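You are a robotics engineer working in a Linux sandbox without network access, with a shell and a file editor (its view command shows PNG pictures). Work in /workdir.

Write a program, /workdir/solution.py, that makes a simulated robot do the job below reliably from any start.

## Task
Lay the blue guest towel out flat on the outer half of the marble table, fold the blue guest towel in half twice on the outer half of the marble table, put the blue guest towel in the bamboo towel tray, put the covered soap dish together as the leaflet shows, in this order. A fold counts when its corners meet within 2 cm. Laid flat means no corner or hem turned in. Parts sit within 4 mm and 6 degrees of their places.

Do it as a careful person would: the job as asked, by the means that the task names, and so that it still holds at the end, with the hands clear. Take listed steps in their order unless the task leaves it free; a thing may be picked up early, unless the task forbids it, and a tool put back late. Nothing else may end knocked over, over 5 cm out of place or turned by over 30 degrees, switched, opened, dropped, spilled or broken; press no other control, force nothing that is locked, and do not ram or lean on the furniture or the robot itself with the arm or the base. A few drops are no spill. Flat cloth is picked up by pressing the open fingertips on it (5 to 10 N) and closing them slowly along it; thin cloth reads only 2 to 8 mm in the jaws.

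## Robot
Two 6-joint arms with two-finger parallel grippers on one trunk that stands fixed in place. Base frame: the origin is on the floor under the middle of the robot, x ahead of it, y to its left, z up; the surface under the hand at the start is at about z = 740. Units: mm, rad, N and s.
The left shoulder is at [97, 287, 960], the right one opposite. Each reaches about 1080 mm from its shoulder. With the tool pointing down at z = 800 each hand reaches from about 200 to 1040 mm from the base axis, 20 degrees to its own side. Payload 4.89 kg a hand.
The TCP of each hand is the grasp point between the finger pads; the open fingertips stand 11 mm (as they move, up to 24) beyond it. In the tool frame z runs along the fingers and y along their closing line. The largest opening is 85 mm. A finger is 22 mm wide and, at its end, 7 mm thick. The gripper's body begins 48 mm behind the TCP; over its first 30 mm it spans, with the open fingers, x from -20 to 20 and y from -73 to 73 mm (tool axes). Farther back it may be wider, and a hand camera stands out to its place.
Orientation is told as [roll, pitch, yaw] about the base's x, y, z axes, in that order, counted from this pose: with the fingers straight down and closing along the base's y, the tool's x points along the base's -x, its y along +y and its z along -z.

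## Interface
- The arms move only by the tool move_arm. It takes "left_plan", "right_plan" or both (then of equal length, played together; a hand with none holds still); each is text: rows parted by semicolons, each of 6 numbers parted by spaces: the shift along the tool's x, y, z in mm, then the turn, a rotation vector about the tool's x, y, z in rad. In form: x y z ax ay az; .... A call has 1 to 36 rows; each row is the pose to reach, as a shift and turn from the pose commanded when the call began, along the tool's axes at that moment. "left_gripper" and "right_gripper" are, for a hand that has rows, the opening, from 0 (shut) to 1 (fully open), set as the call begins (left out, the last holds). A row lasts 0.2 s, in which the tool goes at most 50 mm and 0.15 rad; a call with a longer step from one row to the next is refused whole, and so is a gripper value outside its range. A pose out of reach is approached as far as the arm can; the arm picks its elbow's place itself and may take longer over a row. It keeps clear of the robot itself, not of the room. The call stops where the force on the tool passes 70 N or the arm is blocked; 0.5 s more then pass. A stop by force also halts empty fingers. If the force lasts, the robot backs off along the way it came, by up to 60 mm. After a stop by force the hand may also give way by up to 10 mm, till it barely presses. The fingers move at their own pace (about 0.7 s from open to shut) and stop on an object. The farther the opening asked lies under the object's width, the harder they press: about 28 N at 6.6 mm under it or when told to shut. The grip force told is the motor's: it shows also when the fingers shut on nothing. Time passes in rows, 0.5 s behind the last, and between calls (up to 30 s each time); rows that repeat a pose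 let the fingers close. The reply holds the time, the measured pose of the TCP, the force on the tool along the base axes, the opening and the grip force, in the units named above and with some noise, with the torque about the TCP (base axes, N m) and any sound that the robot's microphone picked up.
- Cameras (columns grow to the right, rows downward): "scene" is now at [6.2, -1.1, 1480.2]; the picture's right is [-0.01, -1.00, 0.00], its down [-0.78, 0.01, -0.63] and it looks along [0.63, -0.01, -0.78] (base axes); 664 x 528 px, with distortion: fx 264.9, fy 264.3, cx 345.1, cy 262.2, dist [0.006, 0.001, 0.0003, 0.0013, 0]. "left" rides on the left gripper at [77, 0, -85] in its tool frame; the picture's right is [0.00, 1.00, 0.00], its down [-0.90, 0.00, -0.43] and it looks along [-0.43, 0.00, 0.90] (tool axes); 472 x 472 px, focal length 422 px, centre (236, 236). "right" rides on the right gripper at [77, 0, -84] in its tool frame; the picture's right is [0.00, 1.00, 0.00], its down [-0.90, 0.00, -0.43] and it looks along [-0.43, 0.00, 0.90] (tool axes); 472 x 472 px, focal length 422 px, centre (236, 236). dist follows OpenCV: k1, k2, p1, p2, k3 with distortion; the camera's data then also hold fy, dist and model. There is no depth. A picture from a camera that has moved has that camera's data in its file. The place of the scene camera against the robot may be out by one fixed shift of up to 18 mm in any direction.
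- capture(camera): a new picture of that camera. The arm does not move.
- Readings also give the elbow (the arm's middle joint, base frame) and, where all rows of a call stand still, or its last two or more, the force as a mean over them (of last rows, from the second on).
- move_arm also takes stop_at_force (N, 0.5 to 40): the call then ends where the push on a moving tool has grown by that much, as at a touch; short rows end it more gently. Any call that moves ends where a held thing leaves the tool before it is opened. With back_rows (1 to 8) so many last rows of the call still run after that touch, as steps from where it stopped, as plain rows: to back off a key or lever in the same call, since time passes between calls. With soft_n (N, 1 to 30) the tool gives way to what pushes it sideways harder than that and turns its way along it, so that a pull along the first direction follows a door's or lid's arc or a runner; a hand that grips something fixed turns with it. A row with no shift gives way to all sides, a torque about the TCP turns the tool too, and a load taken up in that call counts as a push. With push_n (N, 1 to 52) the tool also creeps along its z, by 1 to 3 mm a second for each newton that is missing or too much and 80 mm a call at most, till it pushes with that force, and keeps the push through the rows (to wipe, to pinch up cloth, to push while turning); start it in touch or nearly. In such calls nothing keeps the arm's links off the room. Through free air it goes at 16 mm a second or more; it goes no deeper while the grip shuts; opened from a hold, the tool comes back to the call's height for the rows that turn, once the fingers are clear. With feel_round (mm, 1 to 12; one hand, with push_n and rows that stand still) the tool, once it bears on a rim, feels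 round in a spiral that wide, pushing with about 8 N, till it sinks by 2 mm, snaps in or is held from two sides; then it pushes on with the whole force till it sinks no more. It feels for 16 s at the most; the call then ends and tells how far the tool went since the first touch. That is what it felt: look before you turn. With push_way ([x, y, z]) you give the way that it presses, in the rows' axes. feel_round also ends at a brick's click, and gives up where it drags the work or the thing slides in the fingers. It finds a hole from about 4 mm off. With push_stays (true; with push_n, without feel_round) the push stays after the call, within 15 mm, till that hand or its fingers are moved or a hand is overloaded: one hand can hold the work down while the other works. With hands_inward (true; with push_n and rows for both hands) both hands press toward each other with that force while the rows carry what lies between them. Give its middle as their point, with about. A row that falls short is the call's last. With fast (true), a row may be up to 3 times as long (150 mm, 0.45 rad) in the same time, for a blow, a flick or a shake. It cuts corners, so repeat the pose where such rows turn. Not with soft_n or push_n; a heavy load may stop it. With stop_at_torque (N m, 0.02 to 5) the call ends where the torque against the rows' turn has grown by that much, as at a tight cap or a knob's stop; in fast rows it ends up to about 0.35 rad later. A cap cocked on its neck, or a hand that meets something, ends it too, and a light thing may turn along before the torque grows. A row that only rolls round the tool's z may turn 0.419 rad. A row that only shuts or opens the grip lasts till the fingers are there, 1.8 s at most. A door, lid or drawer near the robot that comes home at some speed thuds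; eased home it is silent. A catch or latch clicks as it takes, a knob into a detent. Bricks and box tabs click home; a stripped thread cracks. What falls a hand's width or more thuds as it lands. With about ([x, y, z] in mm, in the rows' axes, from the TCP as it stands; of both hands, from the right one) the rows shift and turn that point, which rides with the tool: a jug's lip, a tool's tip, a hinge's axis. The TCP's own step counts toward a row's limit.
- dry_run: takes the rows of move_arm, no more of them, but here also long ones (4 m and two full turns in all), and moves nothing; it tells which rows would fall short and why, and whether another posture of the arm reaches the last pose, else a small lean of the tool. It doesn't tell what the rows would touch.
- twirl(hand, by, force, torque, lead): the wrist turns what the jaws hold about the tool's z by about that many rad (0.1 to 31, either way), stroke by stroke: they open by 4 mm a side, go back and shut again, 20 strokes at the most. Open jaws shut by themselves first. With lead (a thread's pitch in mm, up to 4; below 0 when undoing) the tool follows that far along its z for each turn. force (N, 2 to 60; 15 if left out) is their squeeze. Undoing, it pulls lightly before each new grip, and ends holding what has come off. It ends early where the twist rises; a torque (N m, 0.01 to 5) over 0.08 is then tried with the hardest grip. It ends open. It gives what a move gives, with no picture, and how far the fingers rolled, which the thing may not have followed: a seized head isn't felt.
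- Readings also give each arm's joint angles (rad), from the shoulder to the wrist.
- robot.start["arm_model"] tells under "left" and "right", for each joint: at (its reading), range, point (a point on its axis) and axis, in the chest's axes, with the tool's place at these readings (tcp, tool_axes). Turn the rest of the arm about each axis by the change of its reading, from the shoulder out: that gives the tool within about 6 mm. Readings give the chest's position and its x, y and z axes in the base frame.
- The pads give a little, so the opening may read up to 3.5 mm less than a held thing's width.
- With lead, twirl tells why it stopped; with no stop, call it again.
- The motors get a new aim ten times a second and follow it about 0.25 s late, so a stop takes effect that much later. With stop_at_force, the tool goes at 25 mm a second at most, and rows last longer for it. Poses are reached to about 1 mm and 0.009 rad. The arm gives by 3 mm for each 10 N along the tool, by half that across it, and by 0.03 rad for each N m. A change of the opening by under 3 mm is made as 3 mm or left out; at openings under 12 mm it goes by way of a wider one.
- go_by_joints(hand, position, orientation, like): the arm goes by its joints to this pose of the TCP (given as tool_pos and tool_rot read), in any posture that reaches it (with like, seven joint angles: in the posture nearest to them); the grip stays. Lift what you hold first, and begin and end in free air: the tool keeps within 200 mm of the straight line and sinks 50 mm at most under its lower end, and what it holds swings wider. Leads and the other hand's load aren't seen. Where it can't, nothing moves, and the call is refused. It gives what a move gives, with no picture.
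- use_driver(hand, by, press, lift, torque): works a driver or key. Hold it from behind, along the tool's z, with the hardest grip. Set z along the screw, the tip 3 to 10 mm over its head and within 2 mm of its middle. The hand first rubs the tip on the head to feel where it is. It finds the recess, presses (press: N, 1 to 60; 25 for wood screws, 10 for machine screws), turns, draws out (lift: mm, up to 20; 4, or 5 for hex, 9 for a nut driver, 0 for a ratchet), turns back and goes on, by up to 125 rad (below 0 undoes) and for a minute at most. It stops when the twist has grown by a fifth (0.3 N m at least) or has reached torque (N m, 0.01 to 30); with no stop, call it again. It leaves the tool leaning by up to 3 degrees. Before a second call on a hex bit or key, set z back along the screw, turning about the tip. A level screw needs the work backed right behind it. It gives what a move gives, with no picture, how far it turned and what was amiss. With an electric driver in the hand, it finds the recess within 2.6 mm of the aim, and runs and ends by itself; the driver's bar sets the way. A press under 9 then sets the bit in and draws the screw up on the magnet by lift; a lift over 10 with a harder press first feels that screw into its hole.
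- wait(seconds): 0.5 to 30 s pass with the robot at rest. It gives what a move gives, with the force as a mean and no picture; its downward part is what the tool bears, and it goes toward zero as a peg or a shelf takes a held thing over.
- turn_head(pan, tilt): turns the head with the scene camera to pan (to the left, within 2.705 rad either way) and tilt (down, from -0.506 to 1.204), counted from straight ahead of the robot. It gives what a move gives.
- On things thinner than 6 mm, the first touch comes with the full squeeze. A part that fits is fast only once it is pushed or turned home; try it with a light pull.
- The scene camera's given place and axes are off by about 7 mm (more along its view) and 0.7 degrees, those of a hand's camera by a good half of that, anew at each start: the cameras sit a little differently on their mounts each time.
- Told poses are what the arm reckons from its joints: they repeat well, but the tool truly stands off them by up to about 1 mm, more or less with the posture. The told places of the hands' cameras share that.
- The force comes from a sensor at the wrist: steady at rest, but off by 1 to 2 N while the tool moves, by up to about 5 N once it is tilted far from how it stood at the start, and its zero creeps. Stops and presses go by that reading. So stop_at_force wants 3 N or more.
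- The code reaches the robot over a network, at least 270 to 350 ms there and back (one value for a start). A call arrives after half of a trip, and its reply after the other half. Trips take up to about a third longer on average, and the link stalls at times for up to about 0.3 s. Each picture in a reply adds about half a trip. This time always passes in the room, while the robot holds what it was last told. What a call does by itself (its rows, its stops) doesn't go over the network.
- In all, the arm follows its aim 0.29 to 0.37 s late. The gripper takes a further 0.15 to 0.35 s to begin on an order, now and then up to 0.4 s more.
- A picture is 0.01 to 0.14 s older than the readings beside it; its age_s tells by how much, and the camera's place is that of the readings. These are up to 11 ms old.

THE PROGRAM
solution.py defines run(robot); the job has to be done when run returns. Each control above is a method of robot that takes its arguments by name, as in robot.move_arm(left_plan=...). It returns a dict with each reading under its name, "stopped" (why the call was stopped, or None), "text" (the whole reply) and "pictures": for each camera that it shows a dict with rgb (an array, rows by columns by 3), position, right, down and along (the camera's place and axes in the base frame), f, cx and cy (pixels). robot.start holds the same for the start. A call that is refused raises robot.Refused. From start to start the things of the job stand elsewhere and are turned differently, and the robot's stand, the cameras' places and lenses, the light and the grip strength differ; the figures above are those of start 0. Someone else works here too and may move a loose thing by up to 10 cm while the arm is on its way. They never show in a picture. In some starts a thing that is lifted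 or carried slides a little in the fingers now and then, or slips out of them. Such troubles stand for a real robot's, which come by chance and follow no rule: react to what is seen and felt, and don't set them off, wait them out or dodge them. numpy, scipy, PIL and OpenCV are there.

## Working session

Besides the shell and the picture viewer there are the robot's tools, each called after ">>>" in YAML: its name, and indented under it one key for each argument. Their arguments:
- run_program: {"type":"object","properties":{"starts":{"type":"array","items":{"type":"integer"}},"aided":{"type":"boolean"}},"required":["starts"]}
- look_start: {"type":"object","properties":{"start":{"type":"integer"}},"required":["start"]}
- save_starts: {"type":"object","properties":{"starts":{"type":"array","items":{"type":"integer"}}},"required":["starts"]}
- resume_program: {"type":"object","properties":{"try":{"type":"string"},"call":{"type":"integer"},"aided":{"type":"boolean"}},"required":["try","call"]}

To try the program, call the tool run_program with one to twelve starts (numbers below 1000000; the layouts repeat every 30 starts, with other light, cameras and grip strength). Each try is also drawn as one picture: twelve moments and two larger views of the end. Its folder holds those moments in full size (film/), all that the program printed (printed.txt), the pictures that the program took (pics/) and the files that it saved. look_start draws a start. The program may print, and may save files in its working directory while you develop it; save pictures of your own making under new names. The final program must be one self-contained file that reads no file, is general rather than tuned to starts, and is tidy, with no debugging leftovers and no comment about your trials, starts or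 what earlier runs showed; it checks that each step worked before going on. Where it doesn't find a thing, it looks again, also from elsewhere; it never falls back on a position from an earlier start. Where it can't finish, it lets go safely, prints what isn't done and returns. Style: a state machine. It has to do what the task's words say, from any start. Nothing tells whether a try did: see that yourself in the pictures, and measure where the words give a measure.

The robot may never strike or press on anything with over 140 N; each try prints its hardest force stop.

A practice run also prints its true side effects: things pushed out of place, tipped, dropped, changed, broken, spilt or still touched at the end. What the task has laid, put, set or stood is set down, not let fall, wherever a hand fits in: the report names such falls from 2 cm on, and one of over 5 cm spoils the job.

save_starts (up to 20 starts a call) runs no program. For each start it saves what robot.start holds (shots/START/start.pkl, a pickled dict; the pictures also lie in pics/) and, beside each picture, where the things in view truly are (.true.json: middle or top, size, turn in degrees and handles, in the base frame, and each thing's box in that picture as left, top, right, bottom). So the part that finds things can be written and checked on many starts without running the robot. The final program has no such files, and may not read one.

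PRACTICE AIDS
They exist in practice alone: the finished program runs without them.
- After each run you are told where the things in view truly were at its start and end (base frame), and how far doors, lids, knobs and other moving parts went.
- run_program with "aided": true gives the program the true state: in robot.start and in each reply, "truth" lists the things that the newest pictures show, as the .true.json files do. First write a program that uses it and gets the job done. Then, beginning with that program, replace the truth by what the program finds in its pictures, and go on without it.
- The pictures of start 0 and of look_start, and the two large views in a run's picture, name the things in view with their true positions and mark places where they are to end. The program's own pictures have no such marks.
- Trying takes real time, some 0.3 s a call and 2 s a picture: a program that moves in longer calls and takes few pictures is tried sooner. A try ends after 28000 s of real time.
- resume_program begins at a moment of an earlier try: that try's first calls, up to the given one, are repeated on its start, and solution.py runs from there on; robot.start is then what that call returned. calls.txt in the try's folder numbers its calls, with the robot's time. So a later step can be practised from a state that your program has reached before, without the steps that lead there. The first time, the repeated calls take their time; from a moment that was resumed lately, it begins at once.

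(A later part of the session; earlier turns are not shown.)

```bash
cd /workdir; cat src/f_job.py
```

```text
# ---------------------------------------------------------------- the job

STEPS = ('lay the towel out flat', 'fold the towel in half', 'fold the towel in half again',
         'put the towel in the tray', 'put the soap dish together')

ROOM = 570.0                # free length of table that laying the towel out takes
SHAKE_TRIES = ((34.0, 4.0), (26.0, 3.0), (40.0, 6.0))
EDGE_MARGIN = 22.0          # between the table's front edge and the towel

Fold = namedtuple('Fold', 'length opening bite inset held height swing aside')
FIRST_FOLD = Fold(TOWEL_WIDTH, 44.0, 36.0, 18.0, (16.0, 50.0), 16.0, 0.0, {'left': -9.0, 'right': 14.0})
SECOND_FOLD = Fold(TOWEL_LENGTH, 60.0, 50.0, 55.0, (51.0, 51.0), 29.0, 0.4, {'left': -4.0, 'right': -4.0})
Flap = namedtuple('Flap', 'corner target outward')

OVERHANG = 35.0             # of the folded towel's corners over the table's edge, for a finger to get under them
CLAMP_YAW = 0.06            # keeps the gripper's body off that edge
CLAMP_BITE = 32.0
CLAMP_LEANS = (0.85, 0.75)

Part = namedtuple('Part', 'name shape seat closing width depth hover')
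PARTS = (
    Part('drain grid', GRID, level((0, 0, 8)), 1, 56.0, 10.0, 26.0),
    Part('first soap', SOAP, level((23.5, 0, 30), np.pi / 2), 0, 46.0, 16.0, 25.0),
    Part('second soap', SOAP, level((-23.5, 0, 30), np.pi / 2), 0, 46.0, 16.0, 25.0),
    Part('cover', COVER, level((0, 0, 6)), 0, 22.0, 16.0, 62.0),
)
IN_FINGERS = {GRID: (5, 0.3, 3, 0.02, 0.08, 0.01), SOAP: (0.3, 5, 3, 0.02, 0.02, 0.01), COVER: (1, 5, 3, 0.08, 0.02, 0.06)}


def grasp_on(part, pose, back=np.zeros(3)):
    """The left tool's pose for holding a part that lies in this pose, or for standing back from that."""
    axes = pose.axes @ downward(0.0 if part.closing else np.pi / 2)
    return reaching('left', to_base(pose, UP * (part.shape.size[2] - part.depth)) + back, axes, part.width)


def turned_for(part, pose, yaw):
    """Of the part's two equal poses, half a turn apart, the one held with the tool's yaw nearer to yaw."""
    if -grasp_on(part, pose).axes[:, 0] @ turn(yaw * UP)[:, 0] >= 0:
        return pose
    return compose(pose, level(np.zeros(3), np.pi))


def sits(shape, pose, seat, tolerance):
    offset = shape.middle(pose) - shape.middle(seat)
    yaw = wrap(heading(pose.axes[:, 0]) - heading(seat.axes[:, 0]), np.pi)
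    return distance(offset[:2], 0) < tolerance and abs(offset[2]) < 4 and abs(yaw) < 0.07 and tilt_of(pose) < 0.1


def clamping(tips, angle):
    """Poses that bring the lower finger along the table's edge under overhanging cloth, and close on it there."""
    axes = downward(-CLAMP_YAW, 0, angle)
    return [Pose(tips + along * unit(at(axes[:, 2], 0)) + height * UP - axes @ (0, -opening / 2, fingertip(opening)), axes)
            for along, height, opening in ((-55, 70, OPEN), (-55, -19, OPEN), (0, -30, OPEN), (0, -10, 48), (0, 5, 14))]


def rank_pairs(cloth, tips, by_span):
    """Pairs of tips, ordered by how likely they are two free corners on one edge, or by their span."""
    pairs = []
    for index, one in enumerate(tips):
        for other in tips[:index]:
            left, right = sorted((one, other), key=lambda tip: -tip.place @ (0.6, 1, 0))
            span = at(left.place - right.place, 0)
            length, aside = distance(span, 0), (left.place - cloth.middle) @ np.cross(unit(span), UP)
            cost = left.clutter + right.clutter + 0.0003 * (left.place[0] + right.place[0])
            cost += 0.2 * (abs(aside) < 35) + 0.2 * (aside < 0 and length > TOWEL_WIDTH + 25)
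            cost += 0.4 * (length > TOWEL_LENGTH + 25) - 0.3 * cloth.hem_between(left.place, right.place)
            if length > 170:
                pairs.append((cost - by_span * length / 100, {'left': left, 'right': right}))
    return [pair for _, pair in sorted(pairs, key=lambda entry: entry[0])]


class Hold:
    """How the hands hold two corners of the towel, from picking them up to laying them down."""

    def __init__(self, tips, middle):
        self.tips = tips
        self.span = at(tips['left'].place - tips['right'].place, 0)
        self.side = np.sign(np.cross(self.span, tips['left'].place - middle)[2]) or 1.0
        self.long_edge = distance(self.span, 0) > TOWEL_WIDTH + 25
        self.finger = {hand: -np.sign(self.inward(hand)[1]) for hand in HANDS}
        self.grasps = {hand: reaching(hand, at(tip.place + 16 * tip.inward, TABLE_Z + 9),
                                      self.facing(hand, tip.inward), 52) for hand, tip in tips.items()}

    def way(self):
        """The direction in which the towel is laid down."""
        return -self.side * AHEAD if self.long_edge else self.side * LEFT

    def across(self):
        return LEFT if self.long_edge else AHEAD

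    def inward(self, hand):
        return unit(-self.way() - SIDE[hand] * self.across())

    def facing(self, hand, inward):
        return downward(heading(self.finger[hand] * inward) + np.pi / 2)

    def axes(self):
        return {hand: self.facing(hand, self.inward(hand)) for hand in HANDS}

    def hanging(self, centre, direction, half):
        return {hand: reaching(hand, centre + SIDE[hand] * half * direction, axes)
                for hand, axes in self.axes().items()}


class Job:
    """The state machine. Each state is a method that returns the next one."""

    def __init__(self, robot):
        self.arms = Arms(robot)
        self.done = 0
        self.tries = {}
        self.front = self.middle_y = self.limit = None
        self.tray = self.tray_home = self.board = self.dish = self.origin = self.held = None
        self.view = self.cloth = self.hold = self.ends = self.places = None
        self.tried, self.layings, self.in_line = [], 0, False
        self.loose = {}
        self.seated = 0
        self.resume = self.survey

    def run(self):
        state = self.survey
        try:
            while state:
                try:
                    state = state()
                except Interrupted as stop:
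                    print('Interrupted:', stop)
                    state = self.recover
        except Trouble as trouble:
            print('Giving up:', trouble)
            self.leave()
        for step in STEPS[self.done:]:
            print('Not done:', step)

    def attempt(self, what, limit):
        self.tries[what] = self.tries.get(what, 0) + 1
        if self.tries[what] > limit:
            raise Trouble('could not ' + what)

    # ------------------------------------------------------------ finding things

    def overlook(self, places):
        """Pictures of the whole depth of the table's outer half, for each hand from above its y."""
        return self.arms.look_from({hand: Pose(np.array([self.front + 85, y, 1250]), downward())
                                    for hand, y in places.items()})

    def search(self, name, hand, y, find):
        for shift in (0, 110, -60, 220):
            found = find(self.overlook({hand: y + SIDE[hand] * shift}))
            if found:
                return found
        raise Trouble('cannot find the ' + name)

    def search_tray(self, y):
        self.tray = self.search('tray', 'right', y, lambda views: find_tray(views, self.front))

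    def survey(self):
        self.attempt('find the table and the towel', 4)
        shift = np.array([(0, 0, 0), (120, 0, 0), (-60, -150, 0), (60, 150, 0)][self.tries['find the table and the towel'] - 1])
        views = self.arms.look_from({hand: Pose(shift + (400, 120 + 210 * SIDE[hand], 1250), downward()) for hand in HANDS})
        self.front = find_front_edge(views)
        if self.front is None:
            return self.survey
        self.cloth = find_cloth(views, (self.front + 200, 120 + shift[1]), TABLE_Z + 20, (380, 900), 2.0)
        return self.find_surroundings if self.cloth else self.survey

    def find_surroundings(self):
        y = self.cloth.middle[1]
        views = self.overlook({'left': y + 320, 'right': y - 300})
        self.tray = find_tray(views[1:], self.front)
        if not self.tray:
            self.search_tray(y - 300)
        self.tray_home = self.tray
        self.board = find_board(views[:1], self.front)
        if not self.board:
            self.board = self.search('soap board', 'left', y + 320, lambda more: find_board(more, self.front))
            views = self.overlook({'left': self.board.place[1]})
        things = [(BOARD, self.board)] + [(shape, pose) for shape in (SOAP, GRID)
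                                          for pose in spot(shape, views[0], self.front, self.board)
                                          if pose.place[0] < self.front + 380]
        self.limit = min(to_base(pose, shape.vertices)[:, 1].min() for shape, pose in things)
        self.middle_y = self.limit - 45 - TOWEL_LENGTH / 2
        return self.make_room

    # ------------------------------------------------------------ the tray

    def sight_tray(self):
        self.arms.rise(['right'], 900)
        view, = self.arms.look_from({'right': viewpoint('right', self.tray.place - 40 * LEFT, 400, downward())})
        tray, share = TRAY.fit([view], self.tray, STANDING, (10, 5, 2))
        if share > 0.55:
            self.tray = tray
        else:
            self.search_tray(self.tray.place[1])

    def slide_tray(self, goal):
        """Take the tray by its right wall and slide it to the goal. Returns whether it was found to be there."""
        arms = self.arms
        self.sight_tray()
        if distance(self.tray.place, goal.place) < 12:
            return True
        wall = Pose(np.array([3 - TRAY.size[0] / 2, 0, 38]), downward(-np.pi / 2))
        grasp = compose(self.tray, wall)
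        arms.move(Leg({'right': shifted(grasp, 60 * UP)}), Leg({'right': grasp}, 25), grip={'right': 30})
        arms.stay(['right'], opening=0)
        if 3 < arms.opening('right') < 12:
            arms.move(Leg({'right': compose(goal, wall)}, 25))
            self.tray = goal
        arms.release(['right'], 30)
        return False

    def make_room(self):
        """Slide the tray aside for the time that the towel needs the table."""
        self.resume = self.make_room
        self.attempt('slide the tray aside', 5)
        excess = to_base(self.tray_home, TRAY.vertices)[:, 1].max() - (self.limit - ROOM)
        goal = shifted(self.tray_home, -max(excess, 0) * LEFT)
        return self.inspect_towel if self.slide_tray(goal) else self.make_room

    def return_tray(self):
        self.resume = self.return_tray
        self.attempt('slide the tray back', 5)
        return self.find_dish if self.slide_tray(self.tray_home) else self.return_tray

    # ------------------------------------------------------------ laying the towel out

    def look_at_towel(self, middle):
        poses = {}
        for hand, side in SIDE.items():
            target = np.array([middle[0], side * max(side * middle[1] + 55, -220), TABLE_Z])
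            poses[hand] = viewpoint(hand, target, 540, downward(0, 0.12, -0.2 * side))
        self.arms.rise(HANDS, 880)
        farther = max(HANDS, key=lambda hand: -SIDE[hand] * (self.arms.aim[hand].place[1] - middle[1]))
        if abs(self.arms.aim['left'].place[1] - self.arms.aim['right'].place[1]) < 220:
            self.arms.move(Leg({farther: poses[farther]}), grip={farther: OPEN})
        return self.arms.look_from(poses)

    def find_towel(self):
        """Look for the towel on the table and in the tray. Returns the closest pair of pictures."""
        for shift in (0, -330, 120):
            middle = np.array([self.front + 175, self.middle_y + shift, TABLE_Z])
            views = self.look_at_towel(middle)
            self.cloth = find_cloth(views, middle, TABLE_Z + LAYER)
            if self.cloth:
                break
        else:
            raise Trouble('cannot find the towel')
        if not self.cloth.whole:
            views += self.look_at_towel(self.cloth.middle)
            self.cloth = find_cloth(views, self.cloth.middle, TABLE_Z + LAYER) or self.cloth
        return views[-2:]

    def over_tray(self, points, margin=0.0):
        return (abs(to_own(self.tray, points)[..., :2]) < TRAY.size[:2] / 2 + margin).all(-1)

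    def room_to_pinch(self, points):
        """Which points lie over the bare table, clear of its edge, the tray and the soap things."""
        return (points[..., 0] > self.front + 8) & (points[..., 1] < self.limit - 35) & ~self.over_tray(points, 40)

    def distrust(self, tip):
        """The tip, rated worse if it was held last or has been tried in vain."""
        count = sum(distance(tip.place[:2], place[:2]) < 70 for place in self.tried)
        return tip._replace(clutter=tip.clutter + 0.15 * count)

    def inspect_towel(self):
        self.resume, self.done = self.inspect_towel, 0
        self.attempt('lay the towel out flat', 40)
        views = self.find_towel()
        cloth = self.cloth
        if cloth.lies_flat() and cloth.outline[:, 0].min() > self.front and cloth.lengthwise()[1] > 0.9:
            self.done, self.layings, self.in_line = 1, 0, False
            return self.fold_lengthwise
        if self.layings > 4 or cloth.lies_folded() and not self.in_line:
            return self.shake_out
        tips = [self.distrust(tip) for tip in find_tips(views, cloth.middle)
                if self.room_to_pinch(tip.place + 16 * tip.inward)]
        for pair in rank_pairs(cloth, tips, self.in_line)[:4]:
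            self.hold = Hold(pair, cloth.middle)
            above = {hand: shifted(pose, 140 * UP) for hand, pose in self.hold.grasps.items()}
            if self.arms.can_do(Leg(above), Leg(self.hold.grasps)):
                return self.take_corners
        return self.shake_out

    def take_corners(self):
        """Look closely whether the two corners still lie there, and pinch them."""
        self.layings += 1
        grasps, tips = self.hold.grasps, self.hold.tips
        views = self.arms.look_from({hand: shifted(pose, 140 * UP) for hand, pose in grasps.items()})
        for hand, view in zip(grasps, views):
            near = find_cloth([view], tips[hand].place, tips[hand].place[2], (300, 300))
            if not near or all(distance(tip.place, tips[hand].place) > 25 for tip in near.tips()):
                self.tried += [tips[hand].place] * 2
                return self.inspect_towel
        self.tried += [tip.place for tip in tips.values()]
        return self.lay_out if self.arms.pinch(grasps, 52) else self.inspect_towel

    def half_span(self):
        return distance(self.arms.fingertips('left'), self.arms.fingertips('right')) / 2

    def pull_taut(self, direction, widest):
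        """Move the hands apart, by no more than to this half span. Returns whether the cloth came taut."""
        more = widest - self.half_span()
        apart = {hand: shifted(self.arms.aim[hand], SIDE[hand] * more * direction) for hand in HANDS}
        return more > 0 and self.arms.feel(Leg(apart, 5), 3)

    def lay_out(self):
        """Lift the two corners, stretch the edge between them, and lay the towel down with a drag.
< truncated lines 310-580 >
...       self.front = sight_front_edge(self.view, self.front, goal[1] - 100, goal[1] - 25)
        self.note('edge', self.front, self.open_corner())
        return self.stow if abs(self.front - self.open_corner()[0] - OVERHANG) < 7 else self.slide_to_edge

    def stow(self):
        """Clamp the four corners from above and below and lay the towel into the tray with a drag."""
        self.attempt('put the towel in the tray', 4)
        arms = self.arms
        tips = np.array([self.front - 20, self.open_corner()[1] + CLAMP_BITE, TABLE_Z])
        paths = (clamping(tips, angle) for angle in CLAMP_LEANS)
        path = next((path for path in paths
                     if arms.can_do(*[Leg({'right': shifted(pose, -3 * (UP + AHEAD))}, 1000) for pose in path])), None)
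        if not path:
            raise Trouble('cannot reach under the towel')
        self.note('lean', float(np.degrees(tilt_of(Pose(0, -path[0].axes)))))
        above, beside, under, half_shut, shut = ({'right': pose} for pose in path)
        arms.move(Leg(above), grip={'right': OPEN})
        arms.move(Leg(beside, 30), Leg(under, 15))
        self.note('look', 'round')
        arms.move(Leg(half_shut, 6), grip={'right': 48}, hold=1)
        arms.move(Leg(shut, 4), grip={'right': 0}, hold=2)
        self.note('look', 'clamped')
        if arms.opening('right') < 3:
            arms.move(Leg(under, 10), Leg(beside, 15), Leg(above, 30), grip={'right': OPEN})
            return self.find_stack
        along = self.tray.axes[:, 0] * np.sign(self.tray.axes[1, 0])
        across = np.cross(along, UP)
        end = self.tray.place - (106 - CLAMP_BITE) * along - 50 * across
        laying = downward(heading(across) - CLAMP_YAW)
        legs = dragging({'right': end}, {'right': laying}, turn(-0.4 * UP) @ -along, 235, 35, TRAY_FLOOR, 20, 20)
        legs = [Leg({'right': reaching('right', to_base(leg.poses['right'], 24 * UP), lean(laying, -laying[:, 1], angle))}, leg.step)
                for leg, angle in zip(legs, (0, 0, 0, 0, 0.2, 0.5, 0.7, 0.7))]
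        arms.move(Leg({'right': shifted(arms.aim['right'], 60 * UP + 10 * AHEAD)}, 18),
                  Leg({'right': reaching('right', tips + (80, 70, 285), laying)}, 30), legs[0], hold=3)
        self.note('look', 'hanging')
        arms.move(*legs[1:])
        self.note('look', 'laid')
        arms.release(['right'], 40)
        self.look_at_stack(self.tray.place, TRAY_FLOOR)
        return self.check_stack

    # ------------------------------------------------------------ the soap dish

    def spot_parts(self, what):
        """Note roughly where the parts lie. Each further search for the same thing looks from elsewhere."""
        self.attempt(what, 9)
        self.arms.rise(['left'], 880)
        view, = self.overlook({'left': self.board.place[1] + (0, 0, 60, -60)[(self.tries[what] - 1) % 4]})
        self.loose = {shape: spot(shape, view, self.front, self.board) for shape in (DISH, GRID, SOAP, COVER)}
        for part in PARTS[1:] if self.dish else ():
            for index, pose in enumerate(self.loose[part.shape]):
                if distance(pose.place[:2], self.dish.place[:2]) < 65:
                    on_dish = view.locate(view.project(pose.place), self.seat_of(part).place[2])
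                    self.loose[part.shape][index] = Pose(on_dish, pose.axes)

    def find_dish(self):
        self.resume = self.find_dish
        self.park('right')
        self.spot_parts('find the soap dish')
        covers = [cover.place for cover in self.loose[COVER][:1]]
        for guess in sorted(self.loose[DISH], key=lambda pose: any(distance(pose.place, cover) < 60 for cover in covers)):
            poses = [viewpoint('left', guess.place + 15 * AHEAD, 230, downward(0, 0.15, roll)) for roll in (0.25, 0)]
            views = [self.arms.look_from({'left': pose})[0] for pose in poses]
            starts = [level(at(guess.place + step * AHEAD, BOARD_TOP), heading(guess.axes[:, 0])) for step in (0, -7, 7)]
            dish, share = best_fit(DISH.fit(views, start, (10, 10, 1, 0.005, 0.005, 0.1)) for start in starts)
            if share > 0.6:
                self.dish = dish
                if PARTS[self.seated].shape is GRID:
                    return self.fetch_part
                self.seated -= 1
                return self.check_part
        return self.find_dish

    def look_for_part(self):
        self.spot_parts('find the ' + PARTS[self.seated].name)
        return self.fetch_part

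    def seat_of(self, part):
        return compose(self.dish, part.seat)

    def examine(self, part, guess):
        """The part's pose from close pictures, the last from straight over it; None if it is not there."""
        views, pose = [], turned_for(part, guess, 0)

        def look(back):
            views.extend(self.arms.look_from({'left': grasp_on(part, level(pose.place, heading(pose.axes[:, 0])), back)}))
            self.hide_seated(views[-1], part.shape)

        for back in ((0, 50, 95), (0, 0, 85)):
            look(back)
            found, share = part.shape.fit(views, pose, LYING, (9, 6, 4, 2, 1.5))
            pose = found if share > 0.45 else pose
        if part.shape is SOAP and share < 0.68:
            look((30, -55, 90))
            pose, share = best_fit([SOAP.fit(views, pose, LYING), fit_any_way_up(SOAP, views, SOAP.middle(pose))])
        if part.shape is SOAP and tilt_of(pose) < 0.13:
            pose = level(SOAP.middle(pose) - SOAP.size * UP / 2, heading(pose.axes[:, 0]))
        return pose if share > 0.45 else None

    def take(self, pose, tool, width, margin):
        """Close the fingers on a part of this width. Returns whether they hold it."""
        arms = self.arms
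        self.origin, self.held = tool, compose(inverse(tool), pose)
        arms.move(Leg({'left': shifted(tool, -35 * tool.axes[:, 2])}, 30), grip={'left': width + margin})
        arms.feel(Leg({'left': tool}, 5), 6)
        if distance(arms.aim['left'].place, tool.place) < 5:
            arms.stay(['left'], opening=width - 10)
            if abs(arms.opening('left') - width) < 4:
                return True
        arms.release(['left'], width + margin)
        return False

    def fetch_part(self):
        self.resume = self.look_for_part
        part = PARTS[self.seated]
        taken = [self.seat_of(other).place for other in PARTS[:self.seated] if other.shape is part.shape]
        guesses = [pose for pose in self.loose[part.shape] if all(distance(pose.place, seat) > 22 for seat in taken)]
        guesses.sort(key=lambda pose: distance(pose.place, self.seat_of(part).place) > 45)
        pose = self.examine(part, guesses[0]) if guesses else None
        if not pose:
            return self.look_for_part
        self.attempt('seat the ' + part.name, 9)
        self.loose[part.shape] = guesses[1:]
        if part.shape is SOAP and tilt_of(pose) > 0.45:
            self.lay_soap_flat(pose)
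            return self.look_for_part
        margin = (12, 12, 7, 16)[(self.tries['seat the ' + part.name] - 1) % 4]
        return self.place_part if self.take(pose, grasp_on(part, pose), part.width, margin) else self.look_for_part

    def lay_soap_flat(self, pose):
        """Take a soap that stands on edge or leans, and tip it onto its face on the bare table."""
        axis = np.argmin(abs(pose.axes[2, :2]))
        closing, normal, width = pose.axes[:, axis], pose.axes[:, 2], SOAP.size[axis]
        down = unit(closing * closing[2] - UP)
        closing = closing * np.sign(np.cross(closing, down) @ normal)
        tips = SOAP.middle(pose) + 4 * down
        tool = Pose(tips - fingertip(width) * down, np.c_[np.cross(closing, down), closing, down])
        self.arms.move(Leg({'left': shifted(tool, 100 * UP)}))
        if self.take(pose, tool, width, 12):
            tips, upright = np.array([self.front + 130, self.board.place[1] - 220, TABLE_Z + 13]), downward(-np.pi / 2)
            tipped = reaching('left', tips, lean(upright, -LEFT, min(np.arccos(-normal @ down), 0.95)), width)
            self.carry(SOAP, Pose(tipped.place + 40 * UP, upright))
            self.arms.move(Leg({'left': shifted(tipped, 22 * UP)}))
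            self.set_down(tipped)
            self.arms.release(['left'], width + 12)

    def carry(self, shape, goal):
        """Bring the held part to the tool's goal, no higher than it takes to clear what lies on the way."""
        start = self.arms.aim['left']
        obstacles = [(DISH, self.dish)] + [(part.shape, self.seat_of(part)) for part in PARTS[:self.seated]]
        obstacles += [(other, pose) for other in (GRID, SOAP, COVER) for pose in self.loose[other]]
        path = []
        for share in np.linspace(0, 1, 2 + int(distance(start.place[:2], goal.place[:2]) / 20)):
            tool = between('left', start, goal, share)
            body = to_base(compose(tool, self.held), shape.block)
            floor = max([BOARD_TOP + 12] + [to_base(pose, other.block)[:, 2].max() + 17 for other, pose in obstacles
                                            if overlap(body, to_base(pose, other.block), 28)])
            path.append(shifted(tool, UP * (floor - body[:, 2].min())))
        self.arms.move(*[Leg({'left': pose}, 22) for pose in path + [goal]], hold=1)

    def set_down(self, goal):
        """Lower the held part till it bears. Returns how far above the goal the tool stopped."""
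        self.arms.feel(Leg({'left': shifted(goal, -2.0 * UP)}, 2.2), 4)
        return self.arms.tool('left').place[2] - goal.place[2]

    def put_back(self, part):
        self.carry(part.shape, shifted(self.origin, 18 * UP))
        self.set_down(self.origin)
        self.arms.release(['left'], part.width + 12)

    def place_part(self):
        """Look at the part in the fingers and at the dish under it, then set it down on its seat."""
        arms, part = self.arms, PARTS[self.seated]
        seat = turned_for(part, self.seat_of(part), heading(-arms.aim['left'].axes[:, 0]))
        off_twin = at(seat.place - self.dish.place, 0)
        self.carry(part.shape, shifted(compose(seat, inverse(self.held)), part.hover * UP + off_twin))
        view = arms.look('left')
        pose, share = best_fit(part.shape.fit([view], shifted(compose(view.tool, self.held), -slid * UP), IN_FINGERS[part.shape])
                               for slid in (0, 8))
        if share > 0.35:
            self.held = compose(inverse(view.tool), pose)
        view.hide(pose, part.shape.vertices * 1.03)
        self.hide_seated(view)
        dish, share = DISH.fit([view], self.dish, (2, 2, 0.1, 0.001, 0.001, 0.01), (4, 2, 1.5))
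        if share < 0.55 or distance(dish.place, self.dish.place) > 3:
            self.put_back(part)
            return self.find_dish
        goal = compose(seat, inverse(self.held))
        low = 9 if part.shape is SOAP else 19
        arms.move(Leg({'left': shifted(goal, part.hover * UP)}, 12), Leg({'left': shifted(goal, low * UP)}, 12))
        gap = self.set_down(goal)
        if gap > 6 and part.shape is not SOAP:
            arms.stay(['left'], 2, push_n=8, feel_round=5)
            gap = arms.tool('left').place[2] - goal.place[2]
        if gap > 8:
            self.put_back(part)
            return self.find_dish
        arms.release(['left'], part.width + 10, 30)
        return self.check_part

    def hide_seated(self, view, shape=None):
        """Leave the seated parts out of a picture, or those of one shape."""
        for part in PARTS[:self.seated]:
            if shape in (None, part.shape):
                view.hide(self.seat_of(part), part.shape.vertices * 1.04)

    def check_part(self):
        """Look whether the part just set down sits in its place, and its twin still does."""
        shape, yaw = PARTS[self.seated].shape, heading(-self.arms.aim['left'].axes[:, 0])
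        pose = viewpoint('left', DISH.middle(self.dish), 270 if shape is COVER else 215, downward(yaw))
        view, = self.arms.look_from({'left': pose})
        found = {index: shape.fit([view], self.seat_of(part), (10, 10, 2, 0.04, 0.04, 0.2))
                 for index, part in enumerate(PARTS[:self.seated + 1]) if part.shape is shape}
        for pose, _ in found.values():
            view.hide(pose, shape.vertices * 1.03)
        self.hide_seated(view)
        dish, share = DISH.fit([view], self.dish, (3, 3, 0.1, 0.001, 0.001, 0.03), (4, 2, 1.5))
        if share < 0.35 and shape is not COVER:
            self.seated += 1
            return self.find_dish
        if share > 0.5 and distance(dish.place, self.dish.place) > 2.5:
            self.dish = dish
        for self.seated, (pose, share) in found.items():
            part = PARTS[self.seated]
            if share < 0.45:
                return self.look_for_part
            tolerance = min(1.9 + 0.3 * self.tries['seat the ' + part.name], 3.2) if shape is SOAP else 3.5
            if not sits(shape, pose, self.seat_of(part), tolerance):
                self.loose[shape].insert(0, pose)
                return self.fetch_part
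        self.seated += 1
        if self.seated < len(PARTS):
            return self.fetch_part
        self.done = len(STEPS)
        return self.finish

    # ------------------------------------------------------------ ending and mishaps

    def parking(self, hand):
        return Pose(np.array([self.front + 70, self.middle_y + 480 * SIDE[hand], 1060]), downward(-0.6 * SIDE[hand]))

    def park(self, hand):
        self.arms.rise([hand], 900)
        self.arms.move(Leg({hand: self.parking(hand)}))

    def let_go(self):
        """Lower whatever the hands hold till it bears, open them and lift them clear."""
        arms = self.arms
        holding = [hand for hand in HANDS if arms.holds(hand)]
        if holding:
            low = {hand: shifted(arms.aim[hand], UP * min(TABLE_Z + 20 - arms.fingertips(hand)[2], 0)) for hand in holding}
            if max(arms.opening(hand) for hand in holding) < 15:
                arms.play({hand: path[:36] for hand, path in arms.rows([Leg(low, 30)]).items()})
            else:
                arms.feel(Leg(low, 5), 4)
            arms.release(holding, min(max(arms.opening(hand) for hand in holding) + 25, OPEN))
        arms.rise(HANDS, 900)

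    def recover(self):
        self.attempt('move freely', 12)
        if self.resume in (self.inspect_towel, self.find_stack) and any(self.arms.holds(hand) for hand in HANDS):
            if self.tries['move freely'] % 3:
                return self.lay_in_line
        self.let_go()
        return self.resume

    def finish(self):
        self.arms.rise(HANDS, 950)

    def leave(self):
        """Let go of everything and bring the tray back to its place."""
        try:
            self.let_go()
            if self.tray_home and distance(self.tray.place, self.tray_home.place) > 12:
                self.slide_tray(self.tray_home)
            self.finish()
        except (Interrupted, Trouble) as stop:
            print('Could not tidy up:', stop)


def run(robot):
    Job(robot).run()
```

```bash
cd /workdir; sed -n 305,585p src/f_job.py
```

```text
        apart = {hand: shifted(self.arms.aim[hand], SIDE[hand] * more * direction) for hand in HANDS}
        return more > 0 and self.arms.feel(Leg(apart, 5), 3)

    def lay_out(self):
        """Lift the two corners, stretch the edge between them, and lay the towel down with a drag.

        The stretch tells which edge it is. A diagonal is laid down too, as that brings out the other corners.
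        """
        arms, hold = self.arms, self.hold
        centre, direction = np.array([self.front + 115, self.middle_y + 30, TABLE_Z + 410]), unit(hold.span)

        def swing(half):
            angle = wrap(heading(hold.across()) - heading(direction))
            return [Leg(hold.hanging(centre, turn(part * UP) @ direction, half))
                    for part in np.linspace(0, angle, 2 + int(abs(angle) // 1.2))[1:]]

        half = min(self.half_span(), 190 if hold.long_edge else 112)
        arms.move(Leg({hand: shifted(arms.aim[hand], 80 * UP) for hand in HANDS}, 30),
                  Leg(hold.hanging(centre, direction, half), 40))
        hold.long_edge = not self.pull_taut(direction, 152)
        if hold.long_edge:
            arms.move(*swing(self.half_span()))
            self.pull_taut(LEFT, 235)
        self.note('half', self.half_span(), [arms.opening(hand) for hand in HANDS])
        half, way = self.half_span() - 2, hold.way()
        if not (108 < half < 142 or half > 186):
            arms.release([max(HANDS, key=lambda hand: hold.tips[hand].clutter)], 45)
        if not all(arms.holds(hand) for hand in HANDS):
            return self.lay_in_line
        diagonal = half > 215
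        if hold.long_edge:
            half = half if diagonal else min(half, 205)
            x, length, run = (265, 275, 50) if way[0] > 0 else (35, 275, 25)
            end = np.array([self.front + EDGE_MARGIN + x, self.middle_y - 15 * diagonal, 0])
        else:
            y, length, run = 69 if way[1] > 0 else 503, 425, 60
            end = np.array([self.front + EDGE_MARGIN + TOWEL_WIDTH / 2 - 6, self.limit - y, 0])
        ends = {hand: end + SIDE[hand] * half * hold.across() for hand in HANDS}
        legs = dragging(ends, hold.axes(), way, length, run, TABLE_Z, 9, 36)
        arms.move(*(legs[1:] if hold.long_edge else swing(half)[:-1] + legs))
        self.tried, self.in_line = [] if diagonal else list(ends.values()), False
        arms.release(HANDS, 45)
        return self.inspect_towel

    def shake_out(self):
        """Pinch no more than the top layer near a tip, so that the folds fall open when the towel is lifted."""
        self.attempt('bring out the corners of the towel', 14)
        arms, cloth = self.arms, self.cloth
        points = cloth.chart.points[cloth.depth > min(26, 0.7 * cloth.depth.max())]
        points = points[self.room_to_pinch(points - 25 * AHEAD) | self.over_tray(points, -50)]
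        if not len(points):
            raise Trouble('cannot get hold of the towel')
        tip = min(map(self.distrust, cloth.tips()), key=lambda tip: tip.clutter + tip.place @ (0.002, 0.001, 0),
                  default=Tip(cloth.middle, LEFT, 0))
        point = points[np.linalg.norm(points - tip.place, axis=1).argmin()]
        self.tried.append(tip.place)
        hand, idle = HANDS if point[1] > 0 else HANDS[::-1]
        self.park(idle)
        above = reaching(hand, at(point, TABLE_Z + 60), downward(), SHAKE_TRIES[0][0])
        arms.move(Leg({hand: shifted(above, 100 * UP)}), Leg({hand: above}), grip={hand: SHAKE_TRIES[0][0]})
        for opening, force in SHAKE_TRIES:
            arms.stay([hand], opening=opening)
            arms.feel(Leg({hand: reaching(hand, at(point, TABLE_Z), downward(), opening)}, 5), 3)
            arms.stay([hand], 2, opening=0, push_n=force)
            self.note('pinched', point, opening, force, arms.opening(hand))
            if arms.holds(hand) and arms.opening(hand) < 6:
                return self.lay_in_line
            arms.release([hand], opening, 25)
        return self.inspect_towel

    def lay_in_line(self):
        """Let the towel hang from one hand and lay it down at full length. Its trailing tip is then a corner."""
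        arms = self.arms
        hand, idle = HANDS if arms.holds('left') else HANDS[::-1]
        if not arms.holds(hand):
            return self.inspect_towel
        if arms.holds(idle):
            arms.release([idle], 45)
        arms.move(Leg({hand: reaching(hand, at(arms.fingertips(hand), TABLE_Z + 500), arms.aim[hand].axes)}, 40))
        self.park(idle)
        line = np.array([150, 450 * SIDE[hand], 0])
        start = np.array([self.front + 115, self.middle_y - 15, 0]) - LEFT * line / 2
        stations = ((0, 540, 45), (0.06, 505, 15), (0.16, 470, 15), (0.97, 35, 36), (1, 18, 12))
        arms.move(*[Leg({hand: reaching(hand, at(start + share * line, TABLE_Z + height), downward())}, step)
                    for share, height, step in stations])
        self.tried, self.layings, self.in_line = [start + line] * 2, 0, True
        arms.release([hand], 45)
        return self.inspect_towel

    # ------------------------------------------------------------ folding

    def look_at_ends(self, places, along, away, z):
        """Each hand looks closely at its end of the towel. Returns what each sees of it."""
        views = self.arms.look_from({hand: viewpoint(hand, at(places[hand], z) - 40 * SIDE[hand] * along, away,
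                                                     downward(heading(-SIDE[hand] * along))) for hand in HANDS})
        return {hand: find_cloth([view], places[hand], z, (420, 320), 1.0) for hand, view in zip(HANDS, views)}

    def sight_target(self, hand, flap, way, z):
        """From the hand that holds a flap: the corner that it is to meet, and how far the fold is from that."""
        cloth = find_cloth([self.arms.look(hand)], flap.target - 100 * way, z, (480, 480), 1.0)
        corner, flaw = cloth.corner(way, flap.outward, flap.target) if cloth else (None, np.inf)
        if flaw > 25 or distance(corner[:2], flap.target[:2]) > 35:
            return None, None
        border = cloth.outline[abs((corner - cloth.outline) @ flap.outward - 10) < 25]
        return corner, ((corner - border) @ way).max()

    def fold_over(self, fold, way, flaps, z):
        """Take the towel by the corners of one hem and lay them on the corners across the fold.

        How much cloth the fingers have taken in shows on the way, from where the fold forms.
        """
        arms = self.arms
        axes = {hand: closing_along(way, heading(-flap.outward)) for hand, flap in flaps.items()}
        grips = {hand: at(flap.corner + (fold.bite - fold.opening / 2) * way - fold.inset * flap.outward, z + 2)
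                 for hand, flap in flaps.items()}
        poses = {hand: reaching(hand, grips[hand], axes[hand], fold.opening) for hand in flaps}
        arms.move(Leg({hand: shifted(pose, 120 * UP) for hand, pose in poses.items()}), grip={hand: fold.opening for hand in flaps})
        if not arms.pinch(poses, fold.opening):
            return False
        held = {hand: np.mean(fold.held) for hand in flaps}
        flaps = {hand: flap._replace(target=grips[hand] + (fold.length - held[hand]) * way + flap.outward * (
            (flap.target - grips[hand]) @ flap.outward)) for hand, flap in flaps.items()}

        def stations(*rows):
            legs = []
            for ahead, height, tilt, swing, step in rows:
                poses = {}
                for hand, flap in flaps.items():
                    free = fold.length / 2 - held[hand]
                    end = flap.target - held[hand] * way + (fold.aside[hand] - fold.inset) * flap.outward
                    place = grips[hand] + (end - grips[hand]) * ahead / 2
                    swung = turn(swing * fold.swing * np.cross(way, flap.outward)) @ axes[hand]
                    poses[hand] = reaching(hand, at(place, TABLE_Z + max(height * free, fold.height)), lean(swung, -way, tilt))
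                legs.append(Leg(poses, step))
            return legs

        arms.move(*stations((0.1, 0.25, 0, 0.3, 12), (0.45, 0.6, 0, 1, 24), (0.95, 0.9, 0.1, 1, 24), (1.35, 0.83, 0.22, 0.8, 20)), hold=1)
        for hand, flap in flaps.items():
            corner, reach = self.sight_target(hand, flap, way, z)
            if reach:
                tips = arms.fingertips(hand)
                hanging = np.hypot((tips - corner) @ way + reach, tips[2] - TABLE_Z)
                held[hand] = float(np.clip(fold.length - reach - hanging, *fold.held))
                flaps[hand] = flap._replace(target=corner)
            self.note(hand, 'S0', corner, reach, reach and fold.length - reach - hanging, held[hand])
        arms.move(*stations((1.48, 0.78, 0.2, 0.7, 18), (1.72, 0.56, 0.15, 0.6, 18)), hold=1)
        for hand, flap in flaps.items():
            corner, reach = self.sight_target(hand, flap, way, z)
            if reach:
                flaps[hand] = flap._replace(target=corner)
            self.note(hand, 'S1', corner, reach)
        arms.move(*stations((1.9, 0.32, 0, 0.4, 14), (2.0, 0, 0, 0, 8)))
        self.note('end', [arms.fingertips(hand) for hand in flaps])
        arms.stay(flaps, opening=50)
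        arms.move(*[Leg({hand: shifted(arms.aim[hand], ahead * way + up * UP) for hand in flaps}, 15)
                    for ahead, up in ((6, 12), (50, 22), (55, 50))])
        return True

    def note(self, *words):
        pass

    def fold_lengthwise(self):
        """Fold the far hem onto the near one."""
        along, z = self.cloth.lengthwise(), TABLE_Z + LAYER
        way = np.cross(UP, along)
        places = {hand: self.cloth.box.place + SIDE[hand] * along * self.cloth.length / 2 for hand in HANDS}
        flaps = {}
        for hand, cloth in self.look_at_ends(places, along, 390, z).items():
            outward = SIDE[hand] * along
            found = [cloth.corner(sign * way, outward, places[hand] + sign * way * TOWEL_WIDTH / 2) for sign in (-1, 1) if cloth]
            if not found or max(flaw for _, flaw in found) > 20:
                return self.inspect_towel
            flaps[hand] = Flap(found[0][0], found[1][0], outward)
        self.note('corners', [flap[:2] for flap in flaps.values()])
        if not self.fold_over(FIRST_FOLD, way, flaps, z):
            return self.inspect_towel
        self.places = {hand: flap.target - 95 * way for hand, flap in flaps.items()}
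        return self.check_strip

    def check_strip(self):
        """Halves that miss each other make the strip wider than half the towel."""
        along, z = unit(self.places['left'] - self.places['right']), TABLE_Z + 1.5 * LAYER
        outward = np.cross(UP, along)
        self.ends = {}
        for hand, cloth in self.look_at_ends(self.places, along, 290, z).items():
            end = cloth and cloth.end(SIDE[hand] * along)
            if not end:
                return self.inspect_towel
            corner, flaw = cloth.corner(outward, SIDE[hand] * along, end.middle + outward * end.width / 2)
            self.note(hand, 'strip', corner, flaw, end.width)
            if flaw > 30 or not 135 < end.width < 155 or cloth.shows_inner_hem():
                return self.inspect_towel
            self.ends[hand] = corner
        self.note('striplength', distance(*self.ends.values()))
        if distance(*self.ends.values()) > TOWEL_LENGTH + 18:
            return self.inspect_towel
        self.done = 2
        return self.fold_across

    def fold_across(self):
        """Fold the strip's left end onto its right one."""
        self.attempt('fold the towel in half again', 8)
        way = unit(self.ends['right'] - self.ends['left'])
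        flap = Flap(self.ends['left'], self.ends['right'], np.cross(way, UP))
        hand, idle = HANDS if self.ends['left'][1] + self.ends['right'][1] > 0 else HANDS[::-1]
        self.park(idle)
        if not self.fold_over(SECOND_FOLD, way, {hand: flap}, TABLE_Z + 1.5 * LAYER):
            return self.check_strip
        if hand == 'left':
            self.park(hand)
        self.look_at_stack(flap.target - 112 * way - 75 * flap.outward, TABLE_Z)
        return self.check_stack

    def look_at_stack(self, middle, floor, pitch=0.2):
        for away in (340, 480):
            self.view, = self.arms.look_from({'right': viewpoint('right', at(middle, floor), away, downward(0, pitch))})
            self.cloth = find_cloth([self.view], middle, floor + 2 * LAYER, (500, 560), 1.0)
            if self.cloth and self.cloth.whole:
                break
            middle = self.cloth.middle if self.cloth else middle

    def find_stack(self):
        self.find_towel()
        self.park('left')
        self.look_at_stack(self.cloth.middle, TRAY_FLOOR if self.over_tray(self.cloth.middle) else TABLE_Z)
        return self.check_stack

    def stack_is_neat(self):
        """Corners that miss each other make the folded towel longer or wider than half of it, or show a hem."""
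        cloth = self.cloth
        allowance = 0.7 * self.tries['fold the towel in half again'] + (self.done == 3)
        return bool(cloth and cloth.whole and -15 < cloth.length - TOWEL_LENGTH / 2 < 9 + allowance
                    and -10 < cloth.width - TOWEL_WIDTH / 2 < 5.5 + allowance and not cloth.shows_inner_hem())

    def check_stack(self):
        if not self.stack_is_neat():
            return self.inspect_towel
        self.resume, self.done = self.find_stack, 3
        if self.over_tray(self.cloth.outline, 5).all():
            self.done = 4
            return self.return_tray
        if self.over_tray(self.cloth.outline).any():
            return self.inspect_towel
        self.sight_tray()
        return self.slide_to_edge

    def open_corner(self):
        """The corner of the folded towel where its own four corners lie."""
        along = self.cloth.lengthwise()
        outward = np.cross(UP, along)
        guess = self.cloth.box.place + outward * self.cloth.width / 2 - along * self.cloth.length / 2
        corner, flaw = self.cloth.corner(outward, -along, guess)
        return corner if flaw < 30 else guess

    def slide_stack(self, pivot, goal, yaw):
        """Press on the folded towel and slide it so that the pivot comes to the goal, turning it by yaw."""
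        arms, middle = self.arms, self.cloth.middle
        start = reaching('right', at(middle + 15 * unit(at(goal - pivot, 0)), middle[2] + 14), downward(), OPEN)
        arms.move(Leg({'right': shifted(start, 50 * UP)}), Leg({'right': start}, 25), grip={'right': OPEN})
        arms.press(['right'], 5)
        end = compose(level(at(goal, 0), yaw), shifted(arms.aim['right'], -at(pivot, 0)))
        stop = arms.play(arms.rows([Leg({'right': end}, 12)]), push_n=5)
        if stop:
            raise Interrupted(stop)
        arms.rise(['right'], 840)

    def slide_to_edge(self):
        """Bring the folded towel's corners out over the table's edge, where the right hand has room."""
        self.attempt('slide the towel to the edge', 10)
        corner = self.open_corner()
        goal = np.array([self.front - OVERHANG, min(self.limit - 255, 60), 0])
        self.slide_stack(corner, goal, np.pi / 2 - heading(self.cloth.lengthwise()))
        self.look_at_stack(goal + (75, 80, 0), TABLE_Z, 0.3)
        if not self.cloth:
            return self.inspect_towel
        self.front = sight_front_edge(self.view, self.front, goal[1] - 100, goal[1] - 25)
        self.note('edge', self.front, self.open_corner())
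        return self.stow if abs(self.front - self.open_corner()[0] - OVERHANG) < 7 else self.slide_to_edge

    def stow(self):
        """Clamp the four corners from above and below and lay the towel into the tray with a drag."""
```

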